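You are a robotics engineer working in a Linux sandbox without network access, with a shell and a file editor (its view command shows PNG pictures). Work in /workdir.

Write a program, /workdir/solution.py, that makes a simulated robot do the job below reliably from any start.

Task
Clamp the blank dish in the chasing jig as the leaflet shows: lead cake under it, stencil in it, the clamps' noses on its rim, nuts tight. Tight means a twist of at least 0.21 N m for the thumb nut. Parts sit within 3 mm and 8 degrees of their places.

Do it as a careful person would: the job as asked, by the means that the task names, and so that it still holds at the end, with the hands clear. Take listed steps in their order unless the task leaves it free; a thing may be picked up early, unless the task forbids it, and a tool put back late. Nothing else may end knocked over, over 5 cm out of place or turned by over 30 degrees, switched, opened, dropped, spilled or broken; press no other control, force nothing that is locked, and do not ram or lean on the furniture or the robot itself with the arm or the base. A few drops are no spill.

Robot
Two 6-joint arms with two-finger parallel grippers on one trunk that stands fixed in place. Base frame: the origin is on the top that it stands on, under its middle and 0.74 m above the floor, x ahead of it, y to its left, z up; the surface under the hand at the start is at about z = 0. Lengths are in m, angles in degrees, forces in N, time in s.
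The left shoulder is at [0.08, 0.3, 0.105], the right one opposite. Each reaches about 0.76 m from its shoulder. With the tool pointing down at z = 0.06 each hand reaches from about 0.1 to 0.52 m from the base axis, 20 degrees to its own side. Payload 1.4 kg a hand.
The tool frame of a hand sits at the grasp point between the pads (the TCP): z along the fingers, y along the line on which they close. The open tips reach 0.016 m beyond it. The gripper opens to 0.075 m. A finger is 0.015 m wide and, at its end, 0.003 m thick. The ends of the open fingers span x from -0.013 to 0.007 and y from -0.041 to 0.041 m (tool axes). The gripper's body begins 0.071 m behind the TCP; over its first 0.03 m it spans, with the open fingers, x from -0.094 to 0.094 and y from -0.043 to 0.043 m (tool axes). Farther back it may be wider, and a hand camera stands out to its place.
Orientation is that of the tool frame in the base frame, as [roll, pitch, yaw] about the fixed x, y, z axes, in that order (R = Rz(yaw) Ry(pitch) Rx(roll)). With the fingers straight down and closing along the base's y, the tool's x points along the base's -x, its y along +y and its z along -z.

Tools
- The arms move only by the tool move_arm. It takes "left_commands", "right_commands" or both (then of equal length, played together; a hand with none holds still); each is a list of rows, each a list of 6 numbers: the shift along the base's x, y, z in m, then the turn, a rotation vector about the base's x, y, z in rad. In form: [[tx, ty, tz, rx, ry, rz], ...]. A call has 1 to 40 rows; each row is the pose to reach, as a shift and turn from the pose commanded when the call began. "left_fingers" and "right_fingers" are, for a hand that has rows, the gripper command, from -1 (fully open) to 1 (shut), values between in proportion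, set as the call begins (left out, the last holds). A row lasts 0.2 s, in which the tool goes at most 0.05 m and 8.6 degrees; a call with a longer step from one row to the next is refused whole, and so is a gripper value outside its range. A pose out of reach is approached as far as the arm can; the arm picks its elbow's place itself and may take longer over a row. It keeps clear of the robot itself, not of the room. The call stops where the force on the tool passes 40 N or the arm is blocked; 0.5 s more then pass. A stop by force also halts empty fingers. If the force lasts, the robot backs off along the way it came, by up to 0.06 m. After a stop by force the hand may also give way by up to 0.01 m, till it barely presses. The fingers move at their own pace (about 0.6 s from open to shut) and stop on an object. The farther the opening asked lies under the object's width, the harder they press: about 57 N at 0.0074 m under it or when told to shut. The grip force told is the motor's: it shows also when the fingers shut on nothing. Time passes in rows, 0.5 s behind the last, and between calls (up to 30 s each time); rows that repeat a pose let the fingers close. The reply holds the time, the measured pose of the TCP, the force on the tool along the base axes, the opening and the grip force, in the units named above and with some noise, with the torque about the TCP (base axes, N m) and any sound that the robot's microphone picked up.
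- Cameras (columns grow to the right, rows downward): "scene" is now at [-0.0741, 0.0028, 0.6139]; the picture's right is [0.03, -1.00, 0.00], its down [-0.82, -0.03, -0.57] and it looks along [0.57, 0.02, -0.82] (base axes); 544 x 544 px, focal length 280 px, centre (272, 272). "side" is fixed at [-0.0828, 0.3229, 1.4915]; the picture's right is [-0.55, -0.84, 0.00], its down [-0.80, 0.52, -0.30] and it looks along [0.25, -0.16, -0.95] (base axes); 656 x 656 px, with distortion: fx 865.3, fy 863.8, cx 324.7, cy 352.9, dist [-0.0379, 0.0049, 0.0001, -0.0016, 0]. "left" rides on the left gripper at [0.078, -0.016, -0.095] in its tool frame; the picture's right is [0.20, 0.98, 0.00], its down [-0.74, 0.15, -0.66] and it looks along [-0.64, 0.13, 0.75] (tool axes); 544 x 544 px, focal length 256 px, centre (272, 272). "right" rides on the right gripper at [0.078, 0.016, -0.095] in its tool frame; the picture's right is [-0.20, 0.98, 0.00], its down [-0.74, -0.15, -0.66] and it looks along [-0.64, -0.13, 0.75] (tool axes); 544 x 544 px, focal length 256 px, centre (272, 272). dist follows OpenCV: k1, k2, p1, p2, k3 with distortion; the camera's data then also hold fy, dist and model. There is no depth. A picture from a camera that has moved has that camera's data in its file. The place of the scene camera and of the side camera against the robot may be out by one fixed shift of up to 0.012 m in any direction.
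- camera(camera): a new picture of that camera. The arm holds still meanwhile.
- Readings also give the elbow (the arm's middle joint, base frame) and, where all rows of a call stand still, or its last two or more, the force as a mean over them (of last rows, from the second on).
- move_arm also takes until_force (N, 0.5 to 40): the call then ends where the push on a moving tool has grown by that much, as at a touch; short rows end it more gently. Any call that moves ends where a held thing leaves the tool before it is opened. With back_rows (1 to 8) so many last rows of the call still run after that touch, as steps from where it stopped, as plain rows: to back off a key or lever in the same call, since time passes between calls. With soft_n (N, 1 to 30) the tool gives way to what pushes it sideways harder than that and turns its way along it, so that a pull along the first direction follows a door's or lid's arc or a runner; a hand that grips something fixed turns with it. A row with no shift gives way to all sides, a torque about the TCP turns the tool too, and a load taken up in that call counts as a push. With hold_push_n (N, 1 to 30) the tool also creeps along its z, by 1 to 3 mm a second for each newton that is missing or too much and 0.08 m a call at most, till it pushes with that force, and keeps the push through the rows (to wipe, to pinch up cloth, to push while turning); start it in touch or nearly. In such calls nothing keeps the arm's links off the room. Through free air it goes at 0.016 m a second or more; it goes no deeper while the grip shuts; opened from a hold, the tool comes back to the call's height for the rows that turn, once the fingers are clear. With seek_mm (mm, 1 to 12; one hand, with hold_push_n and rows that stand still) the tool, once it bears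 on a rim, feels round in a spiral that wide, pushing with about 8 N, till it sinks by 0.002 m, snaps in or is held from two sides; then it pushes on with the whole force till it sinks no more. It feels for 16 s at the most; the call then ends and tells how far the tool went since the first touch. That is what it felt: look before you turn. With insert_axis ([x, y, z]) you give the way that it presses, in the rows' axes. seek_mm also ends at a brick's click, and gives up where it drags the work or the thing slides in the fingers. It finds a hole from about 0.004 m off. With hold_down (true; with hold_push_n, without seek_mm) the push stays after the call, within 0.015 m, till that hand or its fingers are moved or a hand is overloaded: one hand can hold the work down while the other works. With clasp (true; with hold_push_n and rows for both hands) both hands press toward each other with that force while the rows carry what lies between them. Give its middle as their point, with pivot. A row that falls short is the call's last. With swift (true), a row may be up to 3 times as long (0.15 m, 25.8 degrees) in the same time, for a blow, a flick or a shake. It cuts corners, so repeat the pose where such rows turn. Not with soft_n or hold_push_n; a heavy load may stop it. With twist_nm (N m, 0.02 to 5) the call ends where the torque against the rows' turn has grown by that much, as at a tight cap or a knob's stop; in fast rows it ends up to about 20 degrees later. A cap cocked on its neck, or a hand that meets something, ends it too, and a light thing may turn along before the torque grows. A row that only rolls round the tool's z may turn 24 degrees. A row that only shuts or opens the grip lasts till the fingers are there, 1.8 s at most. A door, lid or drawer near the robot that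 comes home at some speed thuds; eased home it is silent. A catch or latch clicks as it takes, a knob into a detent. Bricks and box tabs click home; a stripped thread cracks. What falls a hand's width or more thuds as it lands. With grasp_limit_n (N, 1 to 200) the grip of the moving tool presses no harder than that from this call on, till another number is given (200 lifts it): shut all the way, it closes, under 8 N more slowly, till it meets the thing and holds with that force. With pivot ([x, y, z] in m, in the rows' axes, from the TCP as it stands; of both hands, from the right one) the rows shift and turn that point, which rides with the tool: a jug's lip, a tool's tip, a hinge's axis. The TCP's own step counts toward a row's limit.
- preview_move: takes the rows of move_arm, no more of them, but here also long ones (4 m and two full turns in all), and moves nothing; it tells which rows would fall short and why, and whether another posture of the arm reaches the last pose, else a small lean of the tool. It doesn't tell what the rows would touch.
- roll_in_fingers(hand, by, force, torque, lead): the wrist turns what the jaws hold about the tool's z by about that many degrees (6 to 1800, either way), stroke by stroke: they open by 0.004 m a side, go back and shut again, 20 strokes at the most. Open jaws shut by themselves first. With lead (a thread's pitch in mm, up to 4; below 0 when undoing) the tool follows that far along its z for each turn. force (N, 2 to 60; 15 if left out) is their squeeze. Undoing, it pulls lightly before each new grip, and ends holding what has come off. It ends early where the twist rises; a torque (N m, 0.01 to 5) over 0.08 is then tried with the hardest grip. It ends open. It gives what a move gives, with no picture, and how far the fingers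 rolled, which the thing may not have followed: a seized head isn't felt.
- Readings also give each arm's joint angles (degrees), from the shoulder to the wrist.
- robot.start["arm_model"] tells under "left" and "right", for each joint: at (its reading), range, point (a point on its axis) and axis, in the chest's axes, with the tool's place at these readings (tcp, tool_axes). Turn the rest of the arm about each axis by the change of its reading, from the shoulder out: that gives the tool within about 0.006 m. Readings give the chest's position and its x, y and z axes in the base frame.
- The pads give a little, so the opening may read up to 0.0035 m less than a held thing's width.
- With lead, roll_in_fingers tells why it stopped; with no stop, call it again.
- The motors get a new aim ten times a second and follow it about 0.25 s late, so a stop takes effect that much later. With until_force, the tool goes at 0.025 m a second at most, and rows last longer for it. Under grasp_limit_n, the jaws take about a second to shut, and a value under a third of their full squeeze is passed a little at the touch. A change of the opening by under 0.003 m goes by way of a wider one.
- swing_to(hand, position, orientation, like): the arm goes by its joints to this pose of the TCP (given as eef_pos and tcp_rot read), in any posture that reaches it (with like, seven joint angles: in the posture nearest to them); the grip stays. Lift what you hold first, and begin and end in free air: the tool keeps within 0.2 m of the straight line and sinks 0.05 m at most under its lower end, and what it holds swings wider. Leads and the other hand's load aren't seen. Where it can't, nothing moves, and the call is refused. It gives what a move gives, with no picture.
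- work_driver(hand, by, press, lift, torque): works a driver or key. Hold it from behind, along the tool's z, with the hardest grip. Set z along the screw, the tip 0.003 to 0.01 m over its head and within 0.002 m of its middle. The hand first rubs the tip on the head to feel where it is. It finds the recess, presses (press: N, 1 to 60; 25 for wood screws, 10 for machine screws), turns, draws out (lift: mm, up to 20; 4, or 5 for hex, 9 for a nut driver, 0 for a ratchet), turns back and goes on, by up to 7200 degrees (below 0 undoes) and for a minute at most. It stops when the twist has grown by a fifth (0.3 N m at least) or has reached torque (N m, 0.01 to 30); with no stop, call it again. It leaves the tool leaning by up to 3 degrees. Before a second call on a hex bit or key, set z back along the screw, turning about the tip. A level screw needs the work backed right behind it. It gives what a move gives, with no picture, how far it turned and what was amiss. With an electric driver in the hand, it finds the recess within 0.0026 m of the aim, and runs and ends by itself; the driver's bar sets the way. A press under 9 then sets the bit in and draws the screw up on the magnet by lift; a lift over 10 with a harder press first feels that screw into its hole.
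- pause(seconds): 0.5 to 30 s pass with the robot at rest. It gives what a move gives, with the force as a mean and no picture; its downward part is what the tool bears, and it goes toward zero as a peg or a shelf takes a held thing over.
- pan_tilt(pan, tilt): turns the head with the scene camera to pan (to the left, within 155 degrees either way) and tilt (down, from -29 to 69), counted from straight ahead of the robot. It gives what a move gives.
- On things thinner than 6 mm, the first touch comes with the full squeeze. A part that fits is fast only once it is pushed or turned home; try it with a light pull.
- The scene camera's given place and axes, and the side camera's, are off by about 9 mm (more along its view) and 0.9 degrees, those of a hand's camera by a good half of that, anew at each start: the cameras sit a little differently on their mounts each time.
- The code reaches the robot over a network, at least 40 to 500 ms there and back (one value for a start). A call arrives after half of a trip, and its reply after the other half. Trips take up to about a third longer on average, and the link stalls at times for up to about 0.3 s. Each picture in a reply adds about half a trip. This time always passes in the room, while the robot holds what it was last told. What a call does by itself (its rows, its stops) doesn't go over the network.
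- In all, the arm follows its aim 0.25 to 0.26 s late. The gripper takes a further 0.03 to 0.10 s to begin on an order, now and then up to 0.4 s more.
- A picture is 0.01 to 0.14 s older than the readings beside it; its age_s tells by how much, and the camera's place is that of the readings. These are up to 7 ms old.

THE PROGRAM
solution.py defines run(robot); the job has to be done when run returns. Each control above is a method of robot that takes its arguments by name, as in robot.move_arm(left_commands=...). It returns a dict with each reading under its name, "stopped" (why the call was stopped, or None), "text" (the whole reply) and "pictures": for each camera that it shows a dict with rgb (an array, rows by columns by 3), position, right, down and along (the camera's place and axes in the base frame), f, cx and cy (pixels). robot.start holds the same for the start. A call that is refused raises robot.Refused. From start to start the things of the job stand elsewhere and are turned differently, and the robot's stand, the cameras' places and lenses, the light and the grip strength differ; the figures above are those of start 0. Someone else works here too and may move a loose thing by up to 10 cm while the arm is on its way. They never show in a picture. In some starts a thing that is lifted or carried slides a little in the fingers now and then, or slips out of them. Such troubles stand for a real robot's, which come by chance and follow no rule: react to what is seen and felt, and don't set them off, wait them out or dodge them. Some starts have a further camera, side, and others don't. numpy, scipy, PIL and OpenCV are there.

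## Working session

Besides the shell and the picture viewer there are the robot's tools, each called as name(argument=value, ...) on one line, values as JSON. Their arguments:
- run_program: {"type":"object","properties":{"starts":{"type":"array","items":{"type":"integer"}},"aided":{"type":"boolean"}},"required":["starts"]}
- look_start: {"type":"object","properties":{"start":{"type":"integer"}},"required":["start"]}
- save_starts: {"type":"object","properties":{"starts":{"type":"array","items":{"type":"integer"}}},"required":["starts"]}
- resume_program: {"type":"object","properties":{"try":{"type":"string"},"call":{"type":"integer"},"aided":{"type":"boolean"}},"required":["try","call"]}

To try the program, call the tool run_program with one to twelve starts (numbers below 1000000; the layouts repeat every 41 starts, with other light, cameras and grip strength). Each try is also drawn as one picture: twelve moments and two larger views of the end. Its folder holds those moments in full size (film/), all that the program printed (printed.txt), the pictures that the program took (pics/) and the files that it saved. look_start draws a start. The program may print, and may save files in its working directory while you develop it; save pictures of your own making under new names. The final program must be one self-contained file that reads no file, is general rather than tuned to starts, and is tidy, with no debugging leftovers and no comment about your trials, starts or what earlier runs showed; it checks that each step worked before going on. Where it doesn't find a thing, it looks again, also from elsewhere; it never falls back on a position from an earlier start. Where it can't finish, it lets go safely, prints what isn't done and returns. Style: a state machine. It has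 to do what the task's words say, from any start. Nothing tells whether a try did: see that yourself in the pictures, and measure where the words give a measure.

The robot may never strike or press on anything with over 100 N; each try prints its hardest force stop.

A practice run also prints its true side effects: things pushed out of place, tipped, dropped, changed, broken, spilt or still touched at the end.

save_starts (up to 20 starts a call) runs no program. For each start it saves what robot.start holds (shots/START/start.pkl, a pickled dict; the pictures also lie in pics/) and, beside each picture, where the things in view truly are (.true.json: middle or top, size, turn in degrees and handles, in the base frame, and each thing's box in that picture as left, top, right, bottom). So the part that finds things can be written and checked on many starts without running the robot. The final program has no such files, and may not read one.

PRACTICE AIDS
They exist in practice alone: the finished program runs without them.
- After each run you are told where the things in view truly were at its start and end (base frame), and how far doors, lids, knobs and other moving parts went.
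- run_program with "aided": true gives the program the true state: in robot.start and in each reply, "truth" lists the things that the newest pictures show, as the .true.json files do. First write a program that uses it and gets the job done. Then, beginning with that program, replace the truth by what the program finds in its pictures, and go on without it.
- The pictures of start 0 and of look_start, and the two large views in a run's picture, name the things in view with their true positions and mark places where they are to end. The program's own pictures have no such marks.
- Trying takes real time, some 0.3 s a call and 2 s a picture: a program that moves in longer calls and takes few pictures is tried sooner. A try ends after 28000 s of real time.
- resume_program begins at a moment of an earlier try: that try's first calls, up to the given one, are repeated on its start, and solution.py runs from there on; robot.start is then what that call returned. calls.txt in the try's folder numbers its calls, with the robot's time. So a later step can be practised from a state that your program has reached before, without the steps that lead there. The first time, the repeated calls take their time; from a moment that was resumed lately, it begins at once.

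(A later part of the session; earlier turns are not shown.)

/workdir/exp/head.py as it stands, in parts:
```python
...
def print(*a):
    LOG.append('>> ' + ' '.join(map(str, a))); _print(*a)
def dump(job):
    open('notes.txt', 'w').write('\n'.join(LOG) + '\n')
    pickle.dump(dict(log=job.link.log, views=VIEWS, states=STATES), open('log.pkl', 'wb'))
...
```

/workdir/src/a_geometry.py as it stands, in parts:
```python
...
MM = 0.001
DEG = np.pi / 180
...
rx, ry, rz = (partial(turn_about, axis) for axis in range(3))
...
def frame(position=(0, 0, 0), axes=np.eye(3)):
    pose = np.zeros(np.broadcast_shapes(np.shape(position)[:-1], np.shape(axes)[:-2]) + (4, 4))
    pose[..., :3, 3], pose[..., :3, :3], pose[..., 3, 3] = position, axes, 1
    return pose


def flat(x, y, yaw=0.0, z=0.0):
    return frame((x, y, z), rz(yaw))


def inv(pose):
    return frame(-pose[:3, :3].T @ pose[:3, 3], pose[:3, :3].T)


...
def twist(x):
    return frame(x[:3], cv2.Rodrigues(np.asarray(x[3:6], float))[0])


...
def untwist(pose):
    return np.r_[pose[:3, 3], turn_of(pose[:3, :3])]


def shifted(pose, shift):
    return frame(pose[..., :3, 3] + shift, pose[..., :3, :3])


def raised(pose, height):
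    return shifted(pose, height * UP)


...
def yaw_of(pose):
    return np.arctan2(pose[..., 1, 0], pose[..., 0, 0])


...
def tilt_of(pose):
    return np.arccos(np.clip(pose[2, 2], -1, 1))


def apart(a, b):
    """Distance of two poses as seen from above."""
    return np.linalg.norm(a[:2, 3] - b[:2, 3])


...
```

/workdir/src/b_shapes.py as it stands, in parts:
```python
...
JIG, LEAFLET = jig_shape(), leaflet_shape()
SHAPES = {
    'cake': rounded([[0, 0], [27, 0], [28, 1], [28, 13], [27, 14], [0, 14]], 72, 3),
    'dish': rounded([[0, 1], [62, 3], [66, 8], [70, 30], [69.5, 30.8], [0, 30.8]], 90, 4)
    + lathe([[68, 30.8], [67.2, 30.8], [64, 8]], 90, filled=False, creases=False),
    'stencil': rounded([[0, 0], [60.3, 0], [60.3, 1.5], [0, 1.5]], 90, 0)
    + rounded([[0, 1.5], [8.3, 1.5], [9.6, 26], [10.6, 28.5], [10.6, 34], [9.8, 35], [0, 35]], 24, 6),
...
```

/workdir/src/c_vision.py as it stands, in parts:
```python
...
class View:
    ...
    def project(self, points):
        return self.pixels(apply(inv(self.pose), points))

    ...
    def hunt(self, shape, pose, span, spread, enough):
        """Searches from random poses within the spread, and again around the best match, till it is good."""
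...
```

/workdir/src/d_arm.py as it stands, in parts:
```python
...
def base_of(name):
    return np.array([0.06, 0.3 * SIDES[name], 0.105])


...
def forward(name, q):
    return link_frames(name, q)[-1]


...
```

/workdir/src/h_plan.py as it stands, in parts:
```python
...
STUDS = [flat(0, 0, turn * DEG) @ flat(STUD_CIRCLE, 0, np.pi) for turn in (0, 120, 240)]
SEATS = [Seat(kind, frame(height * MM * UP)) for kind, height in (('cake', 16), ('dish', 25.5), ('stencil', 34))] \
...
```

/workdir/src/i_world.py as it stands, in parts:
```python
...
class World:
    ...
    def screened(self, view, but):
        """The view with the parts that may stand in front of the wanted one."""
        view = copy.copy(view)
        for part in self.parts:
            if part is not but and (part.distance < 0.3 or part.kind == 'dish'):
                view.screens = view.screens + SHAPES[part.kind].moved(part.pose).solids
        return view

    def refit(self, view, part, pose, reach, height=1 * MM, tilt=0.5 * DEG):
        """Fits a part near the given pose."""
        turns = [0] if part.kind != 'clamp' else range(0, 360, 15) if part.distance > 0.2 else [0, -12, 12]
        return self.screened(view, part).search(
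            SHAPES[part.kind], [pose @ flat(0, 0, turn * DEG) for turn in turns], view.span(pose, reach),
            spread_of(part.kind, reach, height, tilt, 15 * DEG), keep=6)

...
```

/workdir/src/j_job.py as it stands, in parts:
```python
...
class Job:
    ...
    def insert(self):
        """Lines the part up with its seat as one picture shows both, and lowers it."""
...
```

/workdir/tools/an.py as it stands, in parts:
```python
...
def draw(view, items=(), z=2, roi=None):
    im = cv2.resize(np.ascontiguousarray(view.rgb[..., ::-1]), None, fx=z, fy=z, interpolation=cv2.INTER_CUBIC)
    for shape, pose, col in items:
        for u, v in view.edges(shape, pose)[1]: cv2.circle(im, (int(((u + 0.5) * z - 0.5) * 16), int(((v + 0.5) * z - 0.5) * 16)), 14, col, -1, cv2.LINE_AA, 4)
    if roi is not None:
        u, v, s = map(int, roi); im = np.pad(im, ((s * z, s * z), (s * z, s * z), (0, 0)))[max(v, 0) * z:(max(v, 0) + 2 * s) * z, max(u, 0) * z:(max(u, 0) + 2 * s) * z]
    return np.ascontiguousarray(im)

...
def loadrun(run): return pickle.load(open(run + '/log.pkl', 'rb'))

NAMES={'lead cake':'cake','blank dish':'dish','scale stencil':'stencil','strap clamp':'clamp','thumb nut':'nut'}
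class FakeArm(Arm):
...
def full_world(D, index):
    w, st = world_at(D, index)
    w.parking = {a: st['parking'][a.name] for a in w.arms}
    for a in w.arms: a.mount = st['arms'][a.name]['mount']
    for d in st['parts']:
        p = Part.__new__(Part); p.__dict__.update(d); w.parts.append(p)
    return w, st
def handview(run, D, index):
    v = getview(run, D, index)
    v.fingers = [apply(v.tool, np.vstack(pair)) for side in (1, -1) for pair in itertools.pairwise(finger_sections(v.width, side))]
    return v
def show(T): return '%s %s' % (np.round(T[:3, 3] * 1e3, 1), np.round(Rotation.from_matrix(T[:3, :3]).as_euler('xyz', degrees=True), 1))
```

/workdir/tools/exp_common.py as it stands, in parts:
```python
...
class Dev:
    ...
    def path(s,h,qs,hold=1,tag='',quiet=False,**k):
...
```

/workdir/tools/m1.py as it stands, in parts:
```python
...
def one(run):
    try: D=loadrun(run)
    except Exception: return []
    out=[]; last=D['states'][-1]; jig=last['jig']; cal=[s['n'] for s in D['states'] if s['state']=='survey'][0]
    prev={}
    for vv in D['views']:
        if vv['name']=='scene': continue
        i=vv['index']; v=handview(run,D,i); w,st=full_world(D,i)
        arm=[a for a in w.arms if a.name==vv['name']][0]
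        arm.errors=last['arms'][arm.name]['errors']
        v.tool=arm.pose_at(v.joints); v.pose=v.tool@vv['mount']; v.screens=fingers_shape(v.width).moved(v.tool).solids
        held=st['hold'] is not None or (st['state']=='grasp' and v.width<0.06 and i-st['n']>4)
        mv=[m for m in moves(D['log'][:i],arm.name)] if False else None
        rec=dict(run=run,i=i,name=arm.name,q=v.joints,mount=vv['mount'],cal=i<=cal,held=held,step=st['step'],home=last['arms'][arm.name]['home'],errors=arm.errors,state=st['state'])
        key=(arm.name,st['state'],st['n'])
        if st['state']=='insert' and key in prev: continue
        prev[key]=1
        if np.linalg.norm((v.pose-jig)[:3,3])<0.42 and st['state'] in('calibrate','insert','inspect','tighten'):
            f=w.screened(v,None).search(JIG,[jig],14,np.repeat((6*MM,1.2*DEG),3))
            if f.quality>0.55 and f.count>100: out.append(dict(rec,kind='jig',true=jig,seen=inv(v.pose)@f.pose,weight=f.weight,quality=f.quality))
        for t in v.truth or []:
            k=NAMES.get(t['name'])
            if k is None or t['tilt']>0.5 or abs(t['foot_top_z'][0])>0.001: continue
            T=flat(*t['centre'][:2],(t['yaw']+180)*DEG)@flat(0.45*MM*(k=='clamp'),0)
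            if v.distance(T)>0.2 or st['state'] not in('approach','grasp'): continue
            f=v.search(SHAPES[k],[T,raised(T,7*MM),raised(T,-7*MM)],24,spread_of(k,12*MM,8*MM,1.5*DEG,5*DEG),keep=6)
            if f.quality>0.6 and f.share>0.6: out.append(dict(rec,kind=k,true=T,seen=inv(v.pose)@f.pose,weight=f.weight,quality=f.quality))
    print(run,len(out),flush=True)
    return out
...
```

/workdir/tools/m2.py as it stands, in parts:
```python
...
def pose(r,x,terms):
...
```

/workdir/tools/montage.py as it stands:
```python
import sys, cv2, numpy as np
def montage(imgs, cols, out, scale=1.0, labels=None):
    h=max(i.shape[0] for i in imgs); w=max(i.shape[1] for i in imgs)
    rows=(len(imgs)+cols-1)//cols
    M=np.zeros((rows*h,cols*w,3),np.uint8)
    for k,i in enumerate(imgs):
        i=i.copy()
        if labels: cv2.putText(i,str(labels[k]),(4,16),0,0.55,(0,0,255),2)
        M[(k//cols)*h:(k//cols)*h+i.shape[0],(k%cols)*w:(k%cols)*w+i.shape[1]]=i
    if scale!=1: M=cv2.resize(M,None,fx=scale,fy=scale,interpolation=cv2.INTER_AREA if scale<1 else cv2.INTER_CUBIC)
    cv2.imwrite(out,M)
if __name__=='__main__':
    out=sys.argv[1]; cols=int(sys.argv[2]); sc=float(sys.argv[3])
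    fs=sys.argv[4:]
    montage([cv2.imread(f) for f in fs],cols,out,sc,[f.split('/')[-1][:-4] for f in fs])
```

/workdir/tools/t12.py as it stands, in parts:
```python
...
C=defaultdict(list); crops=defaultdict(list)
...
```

```bash
cd /workdir && export OMP_NUM_THREADS=1 OPENBLAS_NUM_THREADS=1 && (python3 tools/m3.py "[dict(j=[.15,.15,.15,3.5,3.5,3.5],c=[.06,.15,.7,.8],slip=3,v=1)]" > v/a.txt & python3 tools/m2.py "[['comp','tilt']]" v > v/b.txt; wait; cat v/a.txt v/b.txt | cut -c1-200); python3 - <<'E'
import sys; sys.path.insert(0,'tools')
from an import *
for k in (5,7,11,12):
    D=loadrun('runs/019_start%d'%k); r=D['log'][0][2]; print(k,r['chest position'],r['chest axes'], r['left_eef_pos'], r['left_joint angles'])
E
```

```text
{'j': [0.15, 0.15, 0.15, 3.5, 3.5, 3.5], 'c': [0.06, 0.15, 0.7, 0.8], 'slip': 3, 'v': 1} xy 5.1 z 2.7 z90 3.9 zmax 9.3 tilt 0.78 | jig [0.86 1.3  0.78 0.41 0.44 0.24]
runs/018_start0 clamp 209 [-2.99 -5.38 -8.35  1.96]
runs/019_start10 clamp 219 [ 7.55 -8.46 -9.26  0.23]
runs/019_start4 clamp 142 [ 1.36  2.73 -6.02  1.14]
runs/019_start4 clamp 148 [-0.22 -0.65 -3.56  0.67]
runs/019_start4 nut 175 [ 0.78  3.42 -3.57  0.57]
runs/019_start4 clamp 279 [ 1.29  2.84 -5.63  0.76]
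runs/019_start4 nut 397 [ 2.1  -2.16 -4.59  0.21]
runs/019_start4 nut 421 [ 1.83 -3.17 -3.95  0.53]
runs/019_start5 clamp 159 [ 5.54 -3.65 -6.09  1.92]
runs/019_start5 clamp 159 [ 6.02 -6.22 -4.51  1.01]
runs/019_start5 clamp 161 [ 4.63 -3.7  -5.66  1.13]
runs/019_start5 clamp 161 [ 5.48 -5.98 -3.83  1.39]
runs/019_start5 nut 183 [ 5.54 -4.32  3.53  0.72]
runs/019_start5 nut 235 [ 4.78 -5.14  4.36  0.32]
runs/019_start5 clamp 271 [ 5.2  -7.08  5.68  0.44]
runs/019_start5 clamp 410 [ 5.46 -5.32 -5.55  0.98]
runs/019_start5 nut 467 [ 5.44 -5.38  4.84  0.56]
runs/019_start5 nut 552 [ 6.22 -6.48  5.03  0.32]
runs/019_start5 nut 554 [ 6.96 -6.47  4.39  0.59]
runs/019_start9 clamp 138 [-1.27 -0.75 -6.31  1.54]
runs/019_start9 clamp 159 [-2.21  0.22 -4.54  1.22]
runs/019_start9 clamp 162 [-3.69 -5.46 -4.77  0.88]
runs/019_start9 clamp 246 [-3.32 -1.57 -5.69  1.76]
runs/019_start9 clamp 251 [-4.26  8.1  -9.13  0.41]
runs/019_start9 nut 276 [-1.38  5.24 -3.63  0.96]
['comp', 'tilt'] [ 51.  40.  26.  88.   8.  67.  64.  97.  51.  30.  26. 105.  15.] 670
start0 left [-0.9   0.36 -1.26  6.29 -3.44  1.07] [ 19.37  -4.   -11.45] [ 0.14  0.02  1.44  2.   -0.08 -0.64]
start0 right [-0.06  0.35  0.26 -3.13 -0.42  0.4 ] [-12.89  -0.54  -1.62] [ 0.33 -0.17  0.66  1.38 -0.17 -1.19]
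start1 left [ 0.    1.05  0.63 -2.88 -0.77  2.49] [-8.7  -5.75  1.62] [ 0.2   0.33  0.41  0.21  0.19 -1.33]
start10 left [-0.54 -0.29  0.03  1.5  -1.33 -2.17] [ 5.45  1.21 -3.32] [ 0.21  0.51  1.23  1.   -0.15 -0.06]
start3 left [-0.4   0.62 -0.5   0.88 -0.9  -0.53] [ 0.73  0.25 -5.22] [ 0.05 -0.11  0.52  0.52 -0.02 -0.94]
start4 left [ 0.16  0.64  0.58 -0.63  1.45  3.35] [-0.03  1.13 -1.03] [ 0.13 -0.17  0.86  1.52  0.02 -1.01]
start4 right [ 0.33  0.37 -0.44  1.13  1.02  1.65] [ 2.06 -0.17 -2.26] [ 0.08  0.42  0.53  1.97 -0.1  -0.67]
start5 left [ 0.47  0.5  -0.34 -3.86  1.99  2.19] [-18.22  -0.64  -0.8 ] [ 0.27 -0.17  0.54  1.65  0.3  -0.67]
start5 right [ 0.43  0.87  0.11  1.62  0.97 -7.69] [ 6.87  6.07 -0.62] [ 0.49  0.27  0.01  1.39  0.   -0.78]
start7 left [ 0.14  0.02  0.91 -0.65  1.48 -0.67] [1.04 3.54 1.26] [ 0.18  0.41  0.52  0.46 -0.33 -0.47]
start8 right [-0.6  -0.43  0.69  1.93 -2.25  2.22] [10.23 -5.07 -2.01] [ 0.25  0.87  0.32  1.07 -0.02 -0.21]
start9 right [ 0.97  0.49  1.46  1.16  2.05 -1.52] [11.43  2.37  3.26] [ 0.07  1.08 -0.1   0.13 -0.25 -0.85]
start9 left [ 0.22  0.78 -1.29  1.03  1.66 -0.97] [-1.46  4.57 -5.34] [ 0.14  0.1   0.98  0.83  0.17 -0.68]
5 [-0.0001, 0.0001, 0.1049] [[1.0, 0.0, 0.0], [0.0, 1.0, 0.0], [0.0, 0.0, 1.0]] [0.1866, 0.6306, 0.1111] [-62.5, 22.4, 0.0, 81.0, 76.6, 90.5, -61.4]
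7 [0.0001, 0.0001, 0.105] [[1.0, 0.0, 0.0], [0.0, 1.0, 0.0], [0.0, 0.0, 1.0]] [0.3976, 0.2924, 0.1128] [0.7, 25.0, 0.0, 76.8, 78.6, 89.0, 1.1]
11 [-0.0002, -0.0001, 0.105] [[1.0, 0.0, 0.0], [0.0, 1.0, 0.0], [0.0, 0.0, 1.0]] [0.3958, 0.2935, 0.1162] [0.6, 25.0, 0.0, 76.2, 79.7, 89.3, 0.9]
12 [0.0001, 0.0002, 0.1048] [[1.0, 0.0, 0.0], [0.0, 1.0, 0.0], [0.0, 0.0, 1.0]] [0.3982, 0.2931, 0.1133] [0.7, 25.2, 0.0, 76.5, 78.7, 89.2, 1.0]
```

```bash
cd /workdir && export OMP_NUM_THREADS=1 OPENBLAS_NUM_THREADS=1 && sed -i "s/if v.distance(T)>0.2 or/if v.distance(T)>(0.2 if k in('nut','clamp') else 0.3) or/" tools/m1.py && python3 tools/m1.py >/dev/null && cat > tools/m3.py <<'E'
from m2 import *
from multiprocessing import Pool
runs=sorted({r['run'] for r in R})
def P(r,e,c,t):
    B=frame(base_of(r['name']))
    return shifted(B@twist(np.r_[0,0,0,t,0])@inv(B)@forward(r['name'],r['q']+e[:6]+np.r_[0,c,0]*DEG*(r['g']-r['g0'])),e[6:9])
def trial(cfg):
    sp=np.r_[np.array(cfg['j'])*DEG,20*MM,20*MM,cfg.get('z',6)*MM]; c=np.array(cfg['c']); out=[]; J=[]; t0=np.array([0,cfg['t']])*DEG; cost=0; TT=[]
    for run in runs:
        rs=[r for r in R if r['run']==run]; cal=[r for r in rs if r['cal'] and r['kind']=='jig']; J0=cal[0]['true']
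        H={r['name']:r for r in cal}
        def res(x):
            jig=J0@flat(*x[:3]); E=dict(left=x[3:12],right=x[12:21]); t=[x[:3]/[15*MM,15*MM,3*DEG],(x[21:]-t0)/(cfg['ts']*DEG)]
            for n,e in E.items():
                h=H[n]['home']; t+=[e/sp,(P(dict(H[n],q=h,g=H[n]['g0']),e,c,x[21:])-forward(n,h))[:3,3]/(cfg['slip']*MM)]
            return np.concatenate(t+[r['W']@untwist(inv(P(r,E[r['name']],c,x[21:])@r['mount']@r['seen'])@jig) for r in cal])
        s=least_squares(res,np.r_[0,0,0,H['left']['errors'],H['right']['errors'],t0],loss='soft_l1',f_scale=2,x_scale='jac',max_nfev=12); x=s.x; cost+=s.cost; TT.append(x[21:]/DEG)
        E=dict(left=x[3:12],right=x[12:21]); jig=J0@flat(*x[:3])
        for r in rs:
            if r['cal']: continue
            T=P(r,E[r['name']],c,x[21:])@r['mount']@r['seen']
            if r['kind']=='jig': J.append(untwist(inv(jig)@T))
            elif r['kind'] in('cake','dish','stencil'): out.append((run,r['kind'],r['i'],np.r_[(T-r['true'])[:3,3]/MM,tilt_of(T)/DEG],np.round(r['q']/DEG)))
    A=np.array([o[3] for o in out]); J=np.array(J)
    s='%s cost %.0f xy %.1f zmean %.1f z %.1f z90 %.1f zmax %.1f tilt %.2f | jig %s'%(list(cfg.values()),cost,np.sqrt((A[:,:2]**2).sum(1).mean()),A[:,2].mean(),np.sqrt((A[:,2]**2).mean()),np.percentile(abs(A[:,2]),90),abs(A[:,2]).max(),A[:,3].mean(),np.sqrt((J**2).mean(0))*np.r_[[1e3]*3,[1/DEG]*3])
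    if cfg.get('v'): s+='\n'+str(np.array(TT).T)+'\n'+'\n'.join('%s %s %d %s %s'%o for o in out if abs(o[3][2])>3.5)
    return s
if __name__=='__main__':
    with Pool(2) as p:
        for s in p.imap(trial,eval(sys.argv[1])): print(s,flush=True)
E
python3 tools/m3.py "[dict(j=[.2,.2,.2,3.5,3.5,3.5],c=c,slip=3,t=t,ts=ts) for c in ([0,0,0,0],[.06,.1,.6,1.2]) for t,ts in ((0,.01),(-.7,.01),(0,.7),(-.7,.4))]+[dict(j=[.2,.2,.2,3.5,3.5,3.5],c=[.06,.1,.6,1.2],slip=3,t=0,ts=1,v=1)]"
```

```text
[[0.2, 0.2, 0.2, 3.5, 3.5, 3.5], [0, 0, 0, 0], 3, 0, 0.01] cost 546 xy 4.7 zmean 0.0 z 2.4 z90 3.4 zmax 8.9 tilt 0.84 | jig [1.25 1.51 0.73 0.44 0.42 0.24]
[[0.2, 0.2, 0.2, 3.5, 3.5, 3.5], [0, 0, 0, 0], 3, -0.7, 0.01] cost 478 xy 4.7 zmean -0.1 z 2.7 z90 4.1 zmax 7.5 tilt 0.85 | jig [1.15 1.37 0.73 0.35 0.39 0.2 ]
[[0.2, 0.2, 0.2, 3.5, 3.5, 3.5], [0, 0, 0, 0], 3, 0, 0.7] cost 439 xy 4.7 zmean 0.3 z 2.6 z90 4.5 zmax 7.7 tilt 0.78 | jig [1.15 1.38 0.71 0.34 0.26 0.2 ]
[[0.2, 0.2, 0.2, 3.5, 3.5, 3.5], [0, 0, 0, 0], 3, -0.7, 0.4] cost 450 xy 4.7 zmean 0.2 z 2.6 z90 4.4 zmax 7.8 tilt 0.78 | jig [1.14 1.41 0.7  0.34 0.26 0.2 ]
[[0.2, 0.2, 0.2, 3.5, 3.5, 3.5], [0.06, 0.1, 0.6, 1.2], 3, 0, 0.01] cost 533 xy 4.2 zmean -0.1 z 2.0 z90 3.0 zmax 8.1 tilt 0.75 | jig [0.89 1.35 0.87 0.41 0.5  0.23]
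[[0.2, 0.2, 0.2, 3.5, 3.5, 3.5], [0.06, 0.1, 0.6, 1.2], 3, -0.7, 0.01] cost 362 xy 4.4 zmean -0.2 z 1.9 z90 3.2 zmax 5.2 tilt 0.68 | jig [0.8  1.2  0.68 0.31 0.32 0.2 ]
[[0.2, 0.2, 0.2, 3.5, 3.5, 3.5], [0.06, 0.1, 0.6, 1.2], 3, 0, 0.7] cost 338 xy 4.4 zmean 0.3 z 1.8 z90 2.9 zmax 5.0 tilt 0.68 | jig [0.83 1.19 0.67 0.28 0.23 0.2 ]
[[0.2, 0.2, 0.2, 3.5, 3.5, 3.5], [0.06, 0.1, 0.6, 1.2], 3, -0.7, 0.4] cost 332 xy 4.5 zmean 0.3 z 1.8 z90 2.9 zmax 4.9 tilt 0.68 | jig [0.82 1.19 0.67 0.28 0.23 0.2 ]
[[0.2, 0.2, 0.2, 3.5, 3.5, 3.5], [0.06, 0.1, 0.6, 1.2], 3, 0, 1, 1] cost 334 xy 4.4 zmean 0.4 z 1.8 z90 2.9 zmax 4.9 tilt 0.68 | jig [0.83 1.19 0.67 0.28 0.23 0.2 ]
[[ 0.16 -0.    0.01 -0.18  0.08 -0.04  0.1   0.23  0.36 -0.1   0.01  0.22]
 [-0.76 -1.04 -0.29 -0.63 -0.87 -0.67 -1.27 -0.85 -0.64 -0.72 -0.57 -1.05]]
runs/019_start12 dish 83 [ 7.55  0.08 -3.91  0.53] [ 60.  37.  64.  72.   6. -31.]
runs/019_start12 dish 111 [ 7.58  0.38 -3.98  0.46] [ 61.  41.  57.  75.   6. -30.]
runs/019_start12 stencil 113 [ 6.86 -3.28  4.91  0.7 ] [ 61.  42.  66.  67.   6. -31.]
runs/019_start5 stencil 115 [ 7.5  -6.81  4.16  0.96] [11. 59. 35. 42. -4. -5.]
```

```bash
cd /workdir && export OMP_NUM_THREADS=1; for k in 4 7 12 10; do echo "--- $k"; grep -B5 -A1 ">> [gi]" runs/019_start$k/notes.txt | cut -c1-160; done; grep -c MISSED runs/019_start*/notes.txt | tr '\n' ' '; python3 - <<'E'
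import sys; sys.path.insert(0,'tools')
from an import *
D=loadrun('runs/019_start12')
for i,l in enumerate(D['log']):
    if l[2].get('stopped'):
        for j in range(i-2,i+4): print(j,D['log'][j][0],D['log'][j][2].get('left_eef_pos'),D['log'][j][2].get('left_gripper_width'),D['log'][j][2].get('stopped'),[ (t['centre'],t['tilt']) for t in D['log'][j][2].get('truth',[]) if 'dish' in t['name']])
print([t for t in D['log'][0][2]['truth']][:5])
E
```

```text
--- 4
139 t316 choose
139 t316 approach
139 t316 plan clamp right [ 294.7 -197.2   17.4] [-180.     0.  -142.6] 10.3 0.0195 [233.2 -24.3   0. ] [  0.   0. 150.]
142 t330 locate 142 [ 287.2 -194.    -0.5] [   0.     0.  -142.4] off [-1.5 -0.7 -0.5] yaw 1 tilt 0
142 t330 grasp
>> grasp: the clamp is not where it was
144 t337 recover
--
146 t342 plan clamp right [ 308.3 -298.9   17.4] [ 180.     0.  -128.9] 9.7 0.0195 [198.2 -59.4   0. ] [ 0.  0. 90.]
148 t345 locate 148 [ 299.5 -296.    -0.5] [ 0.   0.  50.3] off [-1.7 -3.3 -0.5] yaw -1 tilt 0
148 t345 grasp
150 t352 locate [ 298.5 -295.    -0.8] [ 0.   0.  50.9] off [-2.8 -2.4 -0.8] yaw -0 tilt 0
153 t358 shut [-0.7 -0.5 -0.4  0.1  0.  -0.1] 0.0195
>> grasp: the clamp is not held as it was
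155 t360 recover
--- 7
103 t252 choose
103 t252 approach
103 t252 plan dish left [240.5 475.6  27.1] [ 171.    0. -105.] 0.8 0.0045000000000000005 False
105 t258 locate 105 [171.7 486.9  -0. ] [ 0.  0. -0.] off [-5.3 -0.1 -0.5] yaw -0 tilt 0
105 t258 grasp
>> grasp: the dish is not where it was
107 t264 recover
--- 12
81 t241 plan dish left [310.5 643.4  27.8] [-171.    0.  -90.] 0.9 0.0045000000000000005 False
83 t250 locate 83 [383.9 643.6  -0.9] [ 0.  0. -0.] off [ 6.9  2.6 -1.4] yaw -0 tilt 0
83 t250 grasp
85 t256 locate [384.5 644.2   0.2] [ 0.  0. -0.] off [ 7.5  3.2 -0.3] yaw -0 tilt 0
90 t267 shut [-0.9 -1.2  1.4  0.2 -0.  -0.3] 0.0045
>> grasp: the left arm stopped: stopped in row 15 (left hand): the held thing left the tool; the commanded pose is now the measured one
91 t270 recover
--- 10
182 t397 down [0.8 0.5 0.2] [-0.1 -0.1  0.2]
182 t397 home [0.8 0.5 0.2] [-0.1 -0.1  0.2]
186 t404 inspect
187 t404 jig 187 [-0.2 -0.6  0.5] [ 0.1 -0.2  0.1] 0.84 181
187 t404 seated [-1.3 -2.1 -4.9] [-3.  -0.2 -0.2] 0.72 99 true [-43.1  75.8  62. ] tilt 0
>> inspect: the clamp does not sit in its place
187 t404 recover
runs/019_start1/notes.txt:0 runs/019_start10/notes.txt:4 runs/019_start11/notes.txt:0 runs/019_start12/notes.txt:0 runs/019_start2/notes.txt:0 runs/019_start3/notes.txt:0 runs/019_start4/notes.txt:0 runs/019_start5/notes.txt:3 runs/019_start7/notes.txt:0 runs/019_start8/notes.txt:1 runs/019_start9/notes.txt:1 89 move_arm [0.3055, 0.6479, 0.0288] 0.0279 None [([0.377, 0.641, 0.016], 0)]
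90 move_arm [0.306, 0.6475, 0.0288] 0.0045 None [([0.377, 0.645, 0.016], 2)]
91 move_arm [0.3129, 0.6539, 0.084] 0.0003 stopped in row 15 (left hand): the held thing left the tool; the commanded pose is now the measured one [([0.379, 0.651, 0.016], 0)]
92 move_arm [0.3086, 0.6524, 0.0783] 0.0281 None [([0.379, 0.651, 0.016], 0)]
93 move_arm [0.3048, 0.6509, 0.1125] 0.0281 None [([0.379, 0.651, 0.016], 0)]
94 swing_to [0.3054, 0.6501, 0.1131] 0.0281 None [([0.379, 0.651, 0.016], 0)]
[{'name': 'lead cake', 'centre': [0.084, 0.494, 0.007], 'size': [0.056, 0.056, 0.014], 'yaw': 171.0, 'tilt': 0, 'foot_top_z': [0.0, 0.014]}, {'name': 'blank dish', 'centre': [0.339, 0.575, 0.016], 'size': [0.14, 0.138, 0.031], 'yaw': -2.0, 'tilt': 0, 'foot_top_z': [0.0, 0.031]}, {'name': 'scale stencil', 'centre': [0.183, 0.73, 0.018], 'size': [0.121, 0.121, 0.036], 'yaw': -88.0, 'tilt': 0, 'foot_top_z': [0.0, 0.036]}, {'name': 'strap clamp', 'centre': [0.218, 0.162, 0.006], 'size': [0.051, 0.02, 0.012], 'yaw': 102.0, 'tilt': 0, 'foot_top_z': [0.0, 0.012]}, {'name': 'strap clamp', 'centre': [0.448, 0.129, 0.006], 'size': [0.051, 0.02, 0.012], 'yaw': -92.0, 'tilt': 0, 'foot_top_z': [0.0, 0.012]}]
```

```bash
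cd /workdir && export OMP_NUM_THREADS=1 OPENBLAS_NUM_THREADS=1 && cat > tools/l2.py <<'E'
from an import *
ims=[]
for run,idx,kind,xy in [('4',144,'clamp',(287,-194)),('7',107,'dish',(172,487)),('4',155,'clamp',(299,-295))]:
    run='runs/019_start'+run; D=loadrun(run); w,st=full_world(D,idx-1); v=handview(run,D,idx)
    part=min([p for p in w.parts if p.kind==kind],key=lambda p:np.linalg.norm(p.pose[:2,3]/MM-xy))
    f=w.refit(v,part,raised(part.pose,-part.pose[2,3]),5*MM); print(show(part.pose),show(f.pose),f.quality,f.share,[(t['centre'],t['tilt']) for t in v.truth if NAMES.get(t['name'])==kind],v.width)
    ims.append(draw(v,[(SHAPES[kind],f.pose,(0,255,0))],2,(272,200,140)))
for run,idx in [('10',187),('8',176),('3',139)]:
    run='runs/019_start'+run; D=loadrun(run); w,st=full_world(D,idx-1); v=handview(run,D,idx)
    s=SEATS[st['step']]; part=min([p for p in w.parts if p.kind==s.kind],key=lambda p:apart(p.pose,w.jig@s.pose))
    j=w.screened(v,None).hunt(JIG,w.jig,8,np.repeat((3*MM,0.6*DEG),3),0.55).pose
    u=v.project((j@s.pose)[:3,3]); h=70 if s.kind=='clamp' else 140
    ims.append(draw(v,[(SHAPES[s.kind],j@s.pose,(0,255,0))],280//h,(*u,h)))
montage(ims,3,'v/m.png',1)
E
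python3 tools/l2.py
```

```text
[ 287.2 -194.    -0.5] [   0.     0.  -142.4] [ 286.9 -195.1   -0.7] [  -0.1   -0.  -144.9] 0.4634157419204712 1.17 [([0.289, -0.193, 0.006], 0), ([0.301, -0.293, 0.006], 0), ([0.234, -0.315, 0.006], 0)] 0.0352
[171.7 486.9  -0. ] [ 0.  0. -0.] [175.  487.3   0.3] [ 0.2 -0.4 -0. ] 0.5118960738182068 0.8943089430894309 [([0.177, 0.487, 0.016], 0)] 0.0281
[ 299.5 -296.    -0.5] [ 0.   0.  50.3] [ 302.1 -295.6   -0.9] [-0.  0. 45.] 0.7368848919868469 0.9418604651162791 [([0.289, -0.193, 0.006], 0), ([0.305, -0.294, 0.006], 0), ([0.234, -0.315, 0.006], 0)] 0.0002
```

View /workdir/v/m.png

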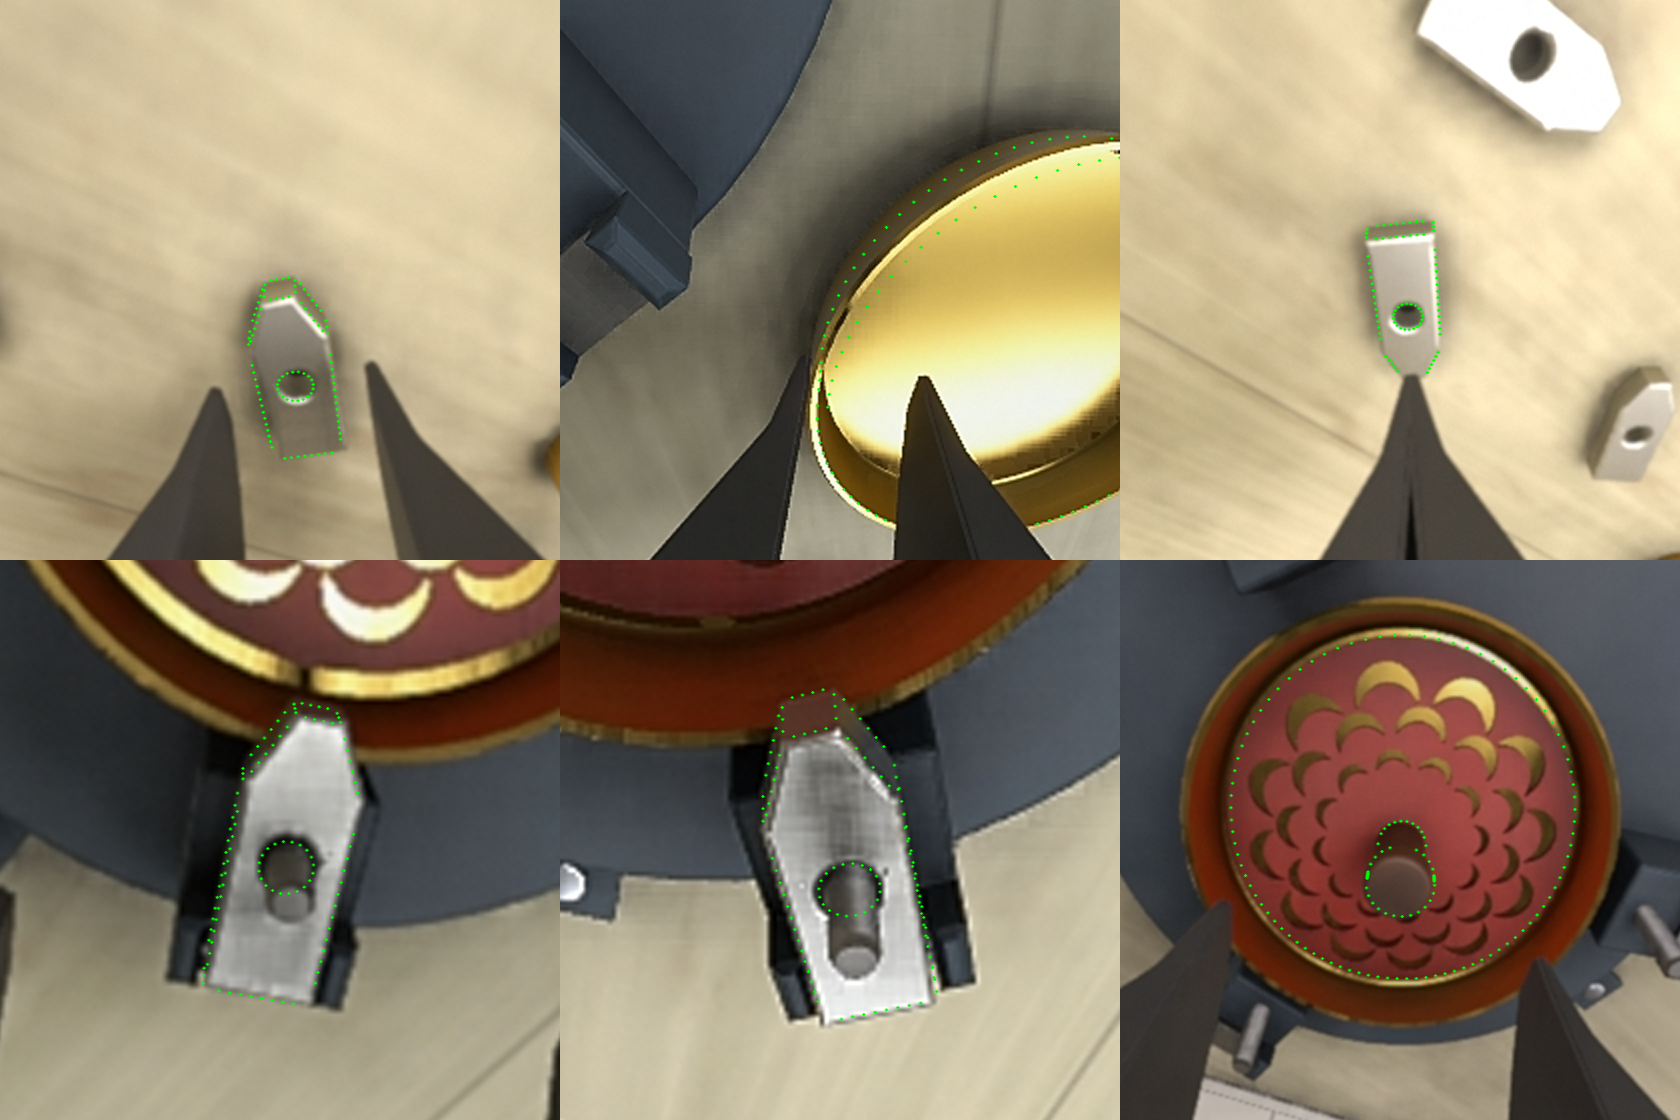

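```bash
cd /workdir && export OMP_NUM_THREADS=1 OPENBLAS_NUM_THREADS=1 && cat > tools/h1.py <<'E'
from an import *
from multiprocessing import Pool
def one(run):
    try: D=loadrun(run)
    except Exception: return []
    jig=D['states'][-1]['jig']
    yaw=round(yaw_of(jig)/DEG/45)*45*DEG
    fin=[t for l in D['log'] for t in l[2].get('truth',[]) if t['name']=='thumb nut' and 0.074<t['centre'][2]<0.078]
    if fin:
        c=np.array([min((np.array(t['centre'])-rz(yaw)@s[:3,3] for s in STUDS),key=lambda p:np.linalg.norm((p-jig[:3,3])[:2])) for t in fin]).mean(0)
    elif yaw==0: c=np.array([0.335,round((jig[1,3]-0.03)/0.1)*0.1+0.03,0])
    else: return []
    TJ=flat(c[0],c[1],yaw); print(run,show(TJ),show(jig),flush=True); out=[]
    for vv in D['views']:
        if vv['name']=='scene': continue
        i=vv['index']; w,st=full_world(D,i-1)
        if st['state'] not in('insert','inspect'): continue
        v=handview(run,D,i); kind=SEATS[st['step']].kind
        f=w.screened(v,None).hunt(JIG,jig,8,np.repeat((3*MM,0.6*DEG),3),0.55)
        if f.quality<0.6: continue
        seat=SEATS[st['step']].pose
        ts=[t for t in v.truth if NAMES.get(t['name'])==kind]
        if not ts: continue
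        t=min(ts,key=lambda t:np.linalg.norm(t['centre']-(TJ@seat)[:3,3]))
        T=f.pose@inv(TJ)@flat(*t['centre'][:2],(t['yaw']+180)*DEG,t['centre'][2])
        out.append(dict(run=run,i=i,kind=kind,state=st['state'],centre=T,tilt=t['tilt'],jig=f.pose,step=st['step'],hold=st['hold'],n=st['n']))
    return out
if __name__=='__main__':
    runs=['runs/018_start0']+sorted(glob.glob('runs/019_start*'))
    with Pool(2) as p: R=sum(p.map(one,runs,1),[])
    pickle.dump(R,open('v/held.pkl','wb')); print(len(R))
    ims=[]; C=[r for r in R if r['kind']=='clamp' and r['state']=='insert' and r['tilt']<=1]
    for r in C[::len(C)//12][:12]:
        D=loadrun(r['run']); v=handview(r['run'],D,r['i']); T=r['centre']@frame((0.45*MM,0,-6*MM))
        ims.append(draw(v,[(SHAPES['clamp'],T,(0,255,0))],3,(*v.project(r['centre'][:3,3]),70)))
    montage(ims,4,'v/m.png',1)
E
python3 tools/h1.py
```

```text
runs/018_start0 [334.9  29.9   0. ] [0. 0. 0.] [340.1  30.1   0. ] [ 0.  0. -0.]
runs/019_start10 [234.9 329.9   0. ] [0. 0. 0.] [234.6 330.5   0. ] [0.  0.  0.4]
runs/019_start11 [ 335. -170.    0.] [0. 0. 0.] [ 336.9 -170.3    0. ] [ 0.   0.  -0.4]
runs/019_start12 [335. 330.   0.] [0. 0. 0.] [337.3 330.2   0. ] [0.  0.  0.1]
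runs/019_start2 [ 335. -270.    0.] [0. 0. 0.] [ 336.2 -270.2    0. ] [ 0.   0.  -0.5]
runs/019_start3 [335.  30.   0.] [0. 0. 0.] [338.8  30.7   0. ] [0.  0.  0.4]
runs/019_start4 [334.9 129.9   0. ] [0. 0. 0.] [338.  130.8   0. ] [0.  0.  0.1]
runs/019_start5 [399.6 208.6   0. ] [  0.   0. -45.] [407.3 205.2   0. ] [  0.    0.  -45.9]
runs/019_start7 [335. 330.   0.] [0. 0. 0.] [335.8 329.6   0. ] [0.  0.  0.6]
runs/019_start8 [335. -70.   0.] [0. 0. 0.] [335.6 -69.8   0. ] [ 0.   0.  -0.2]
runs/019_start9 [334.9 -70.1   0. ] [0. 0. 0.] [337.4 -69.8   0. ] [ 0.   0.  -0.4]
233
```

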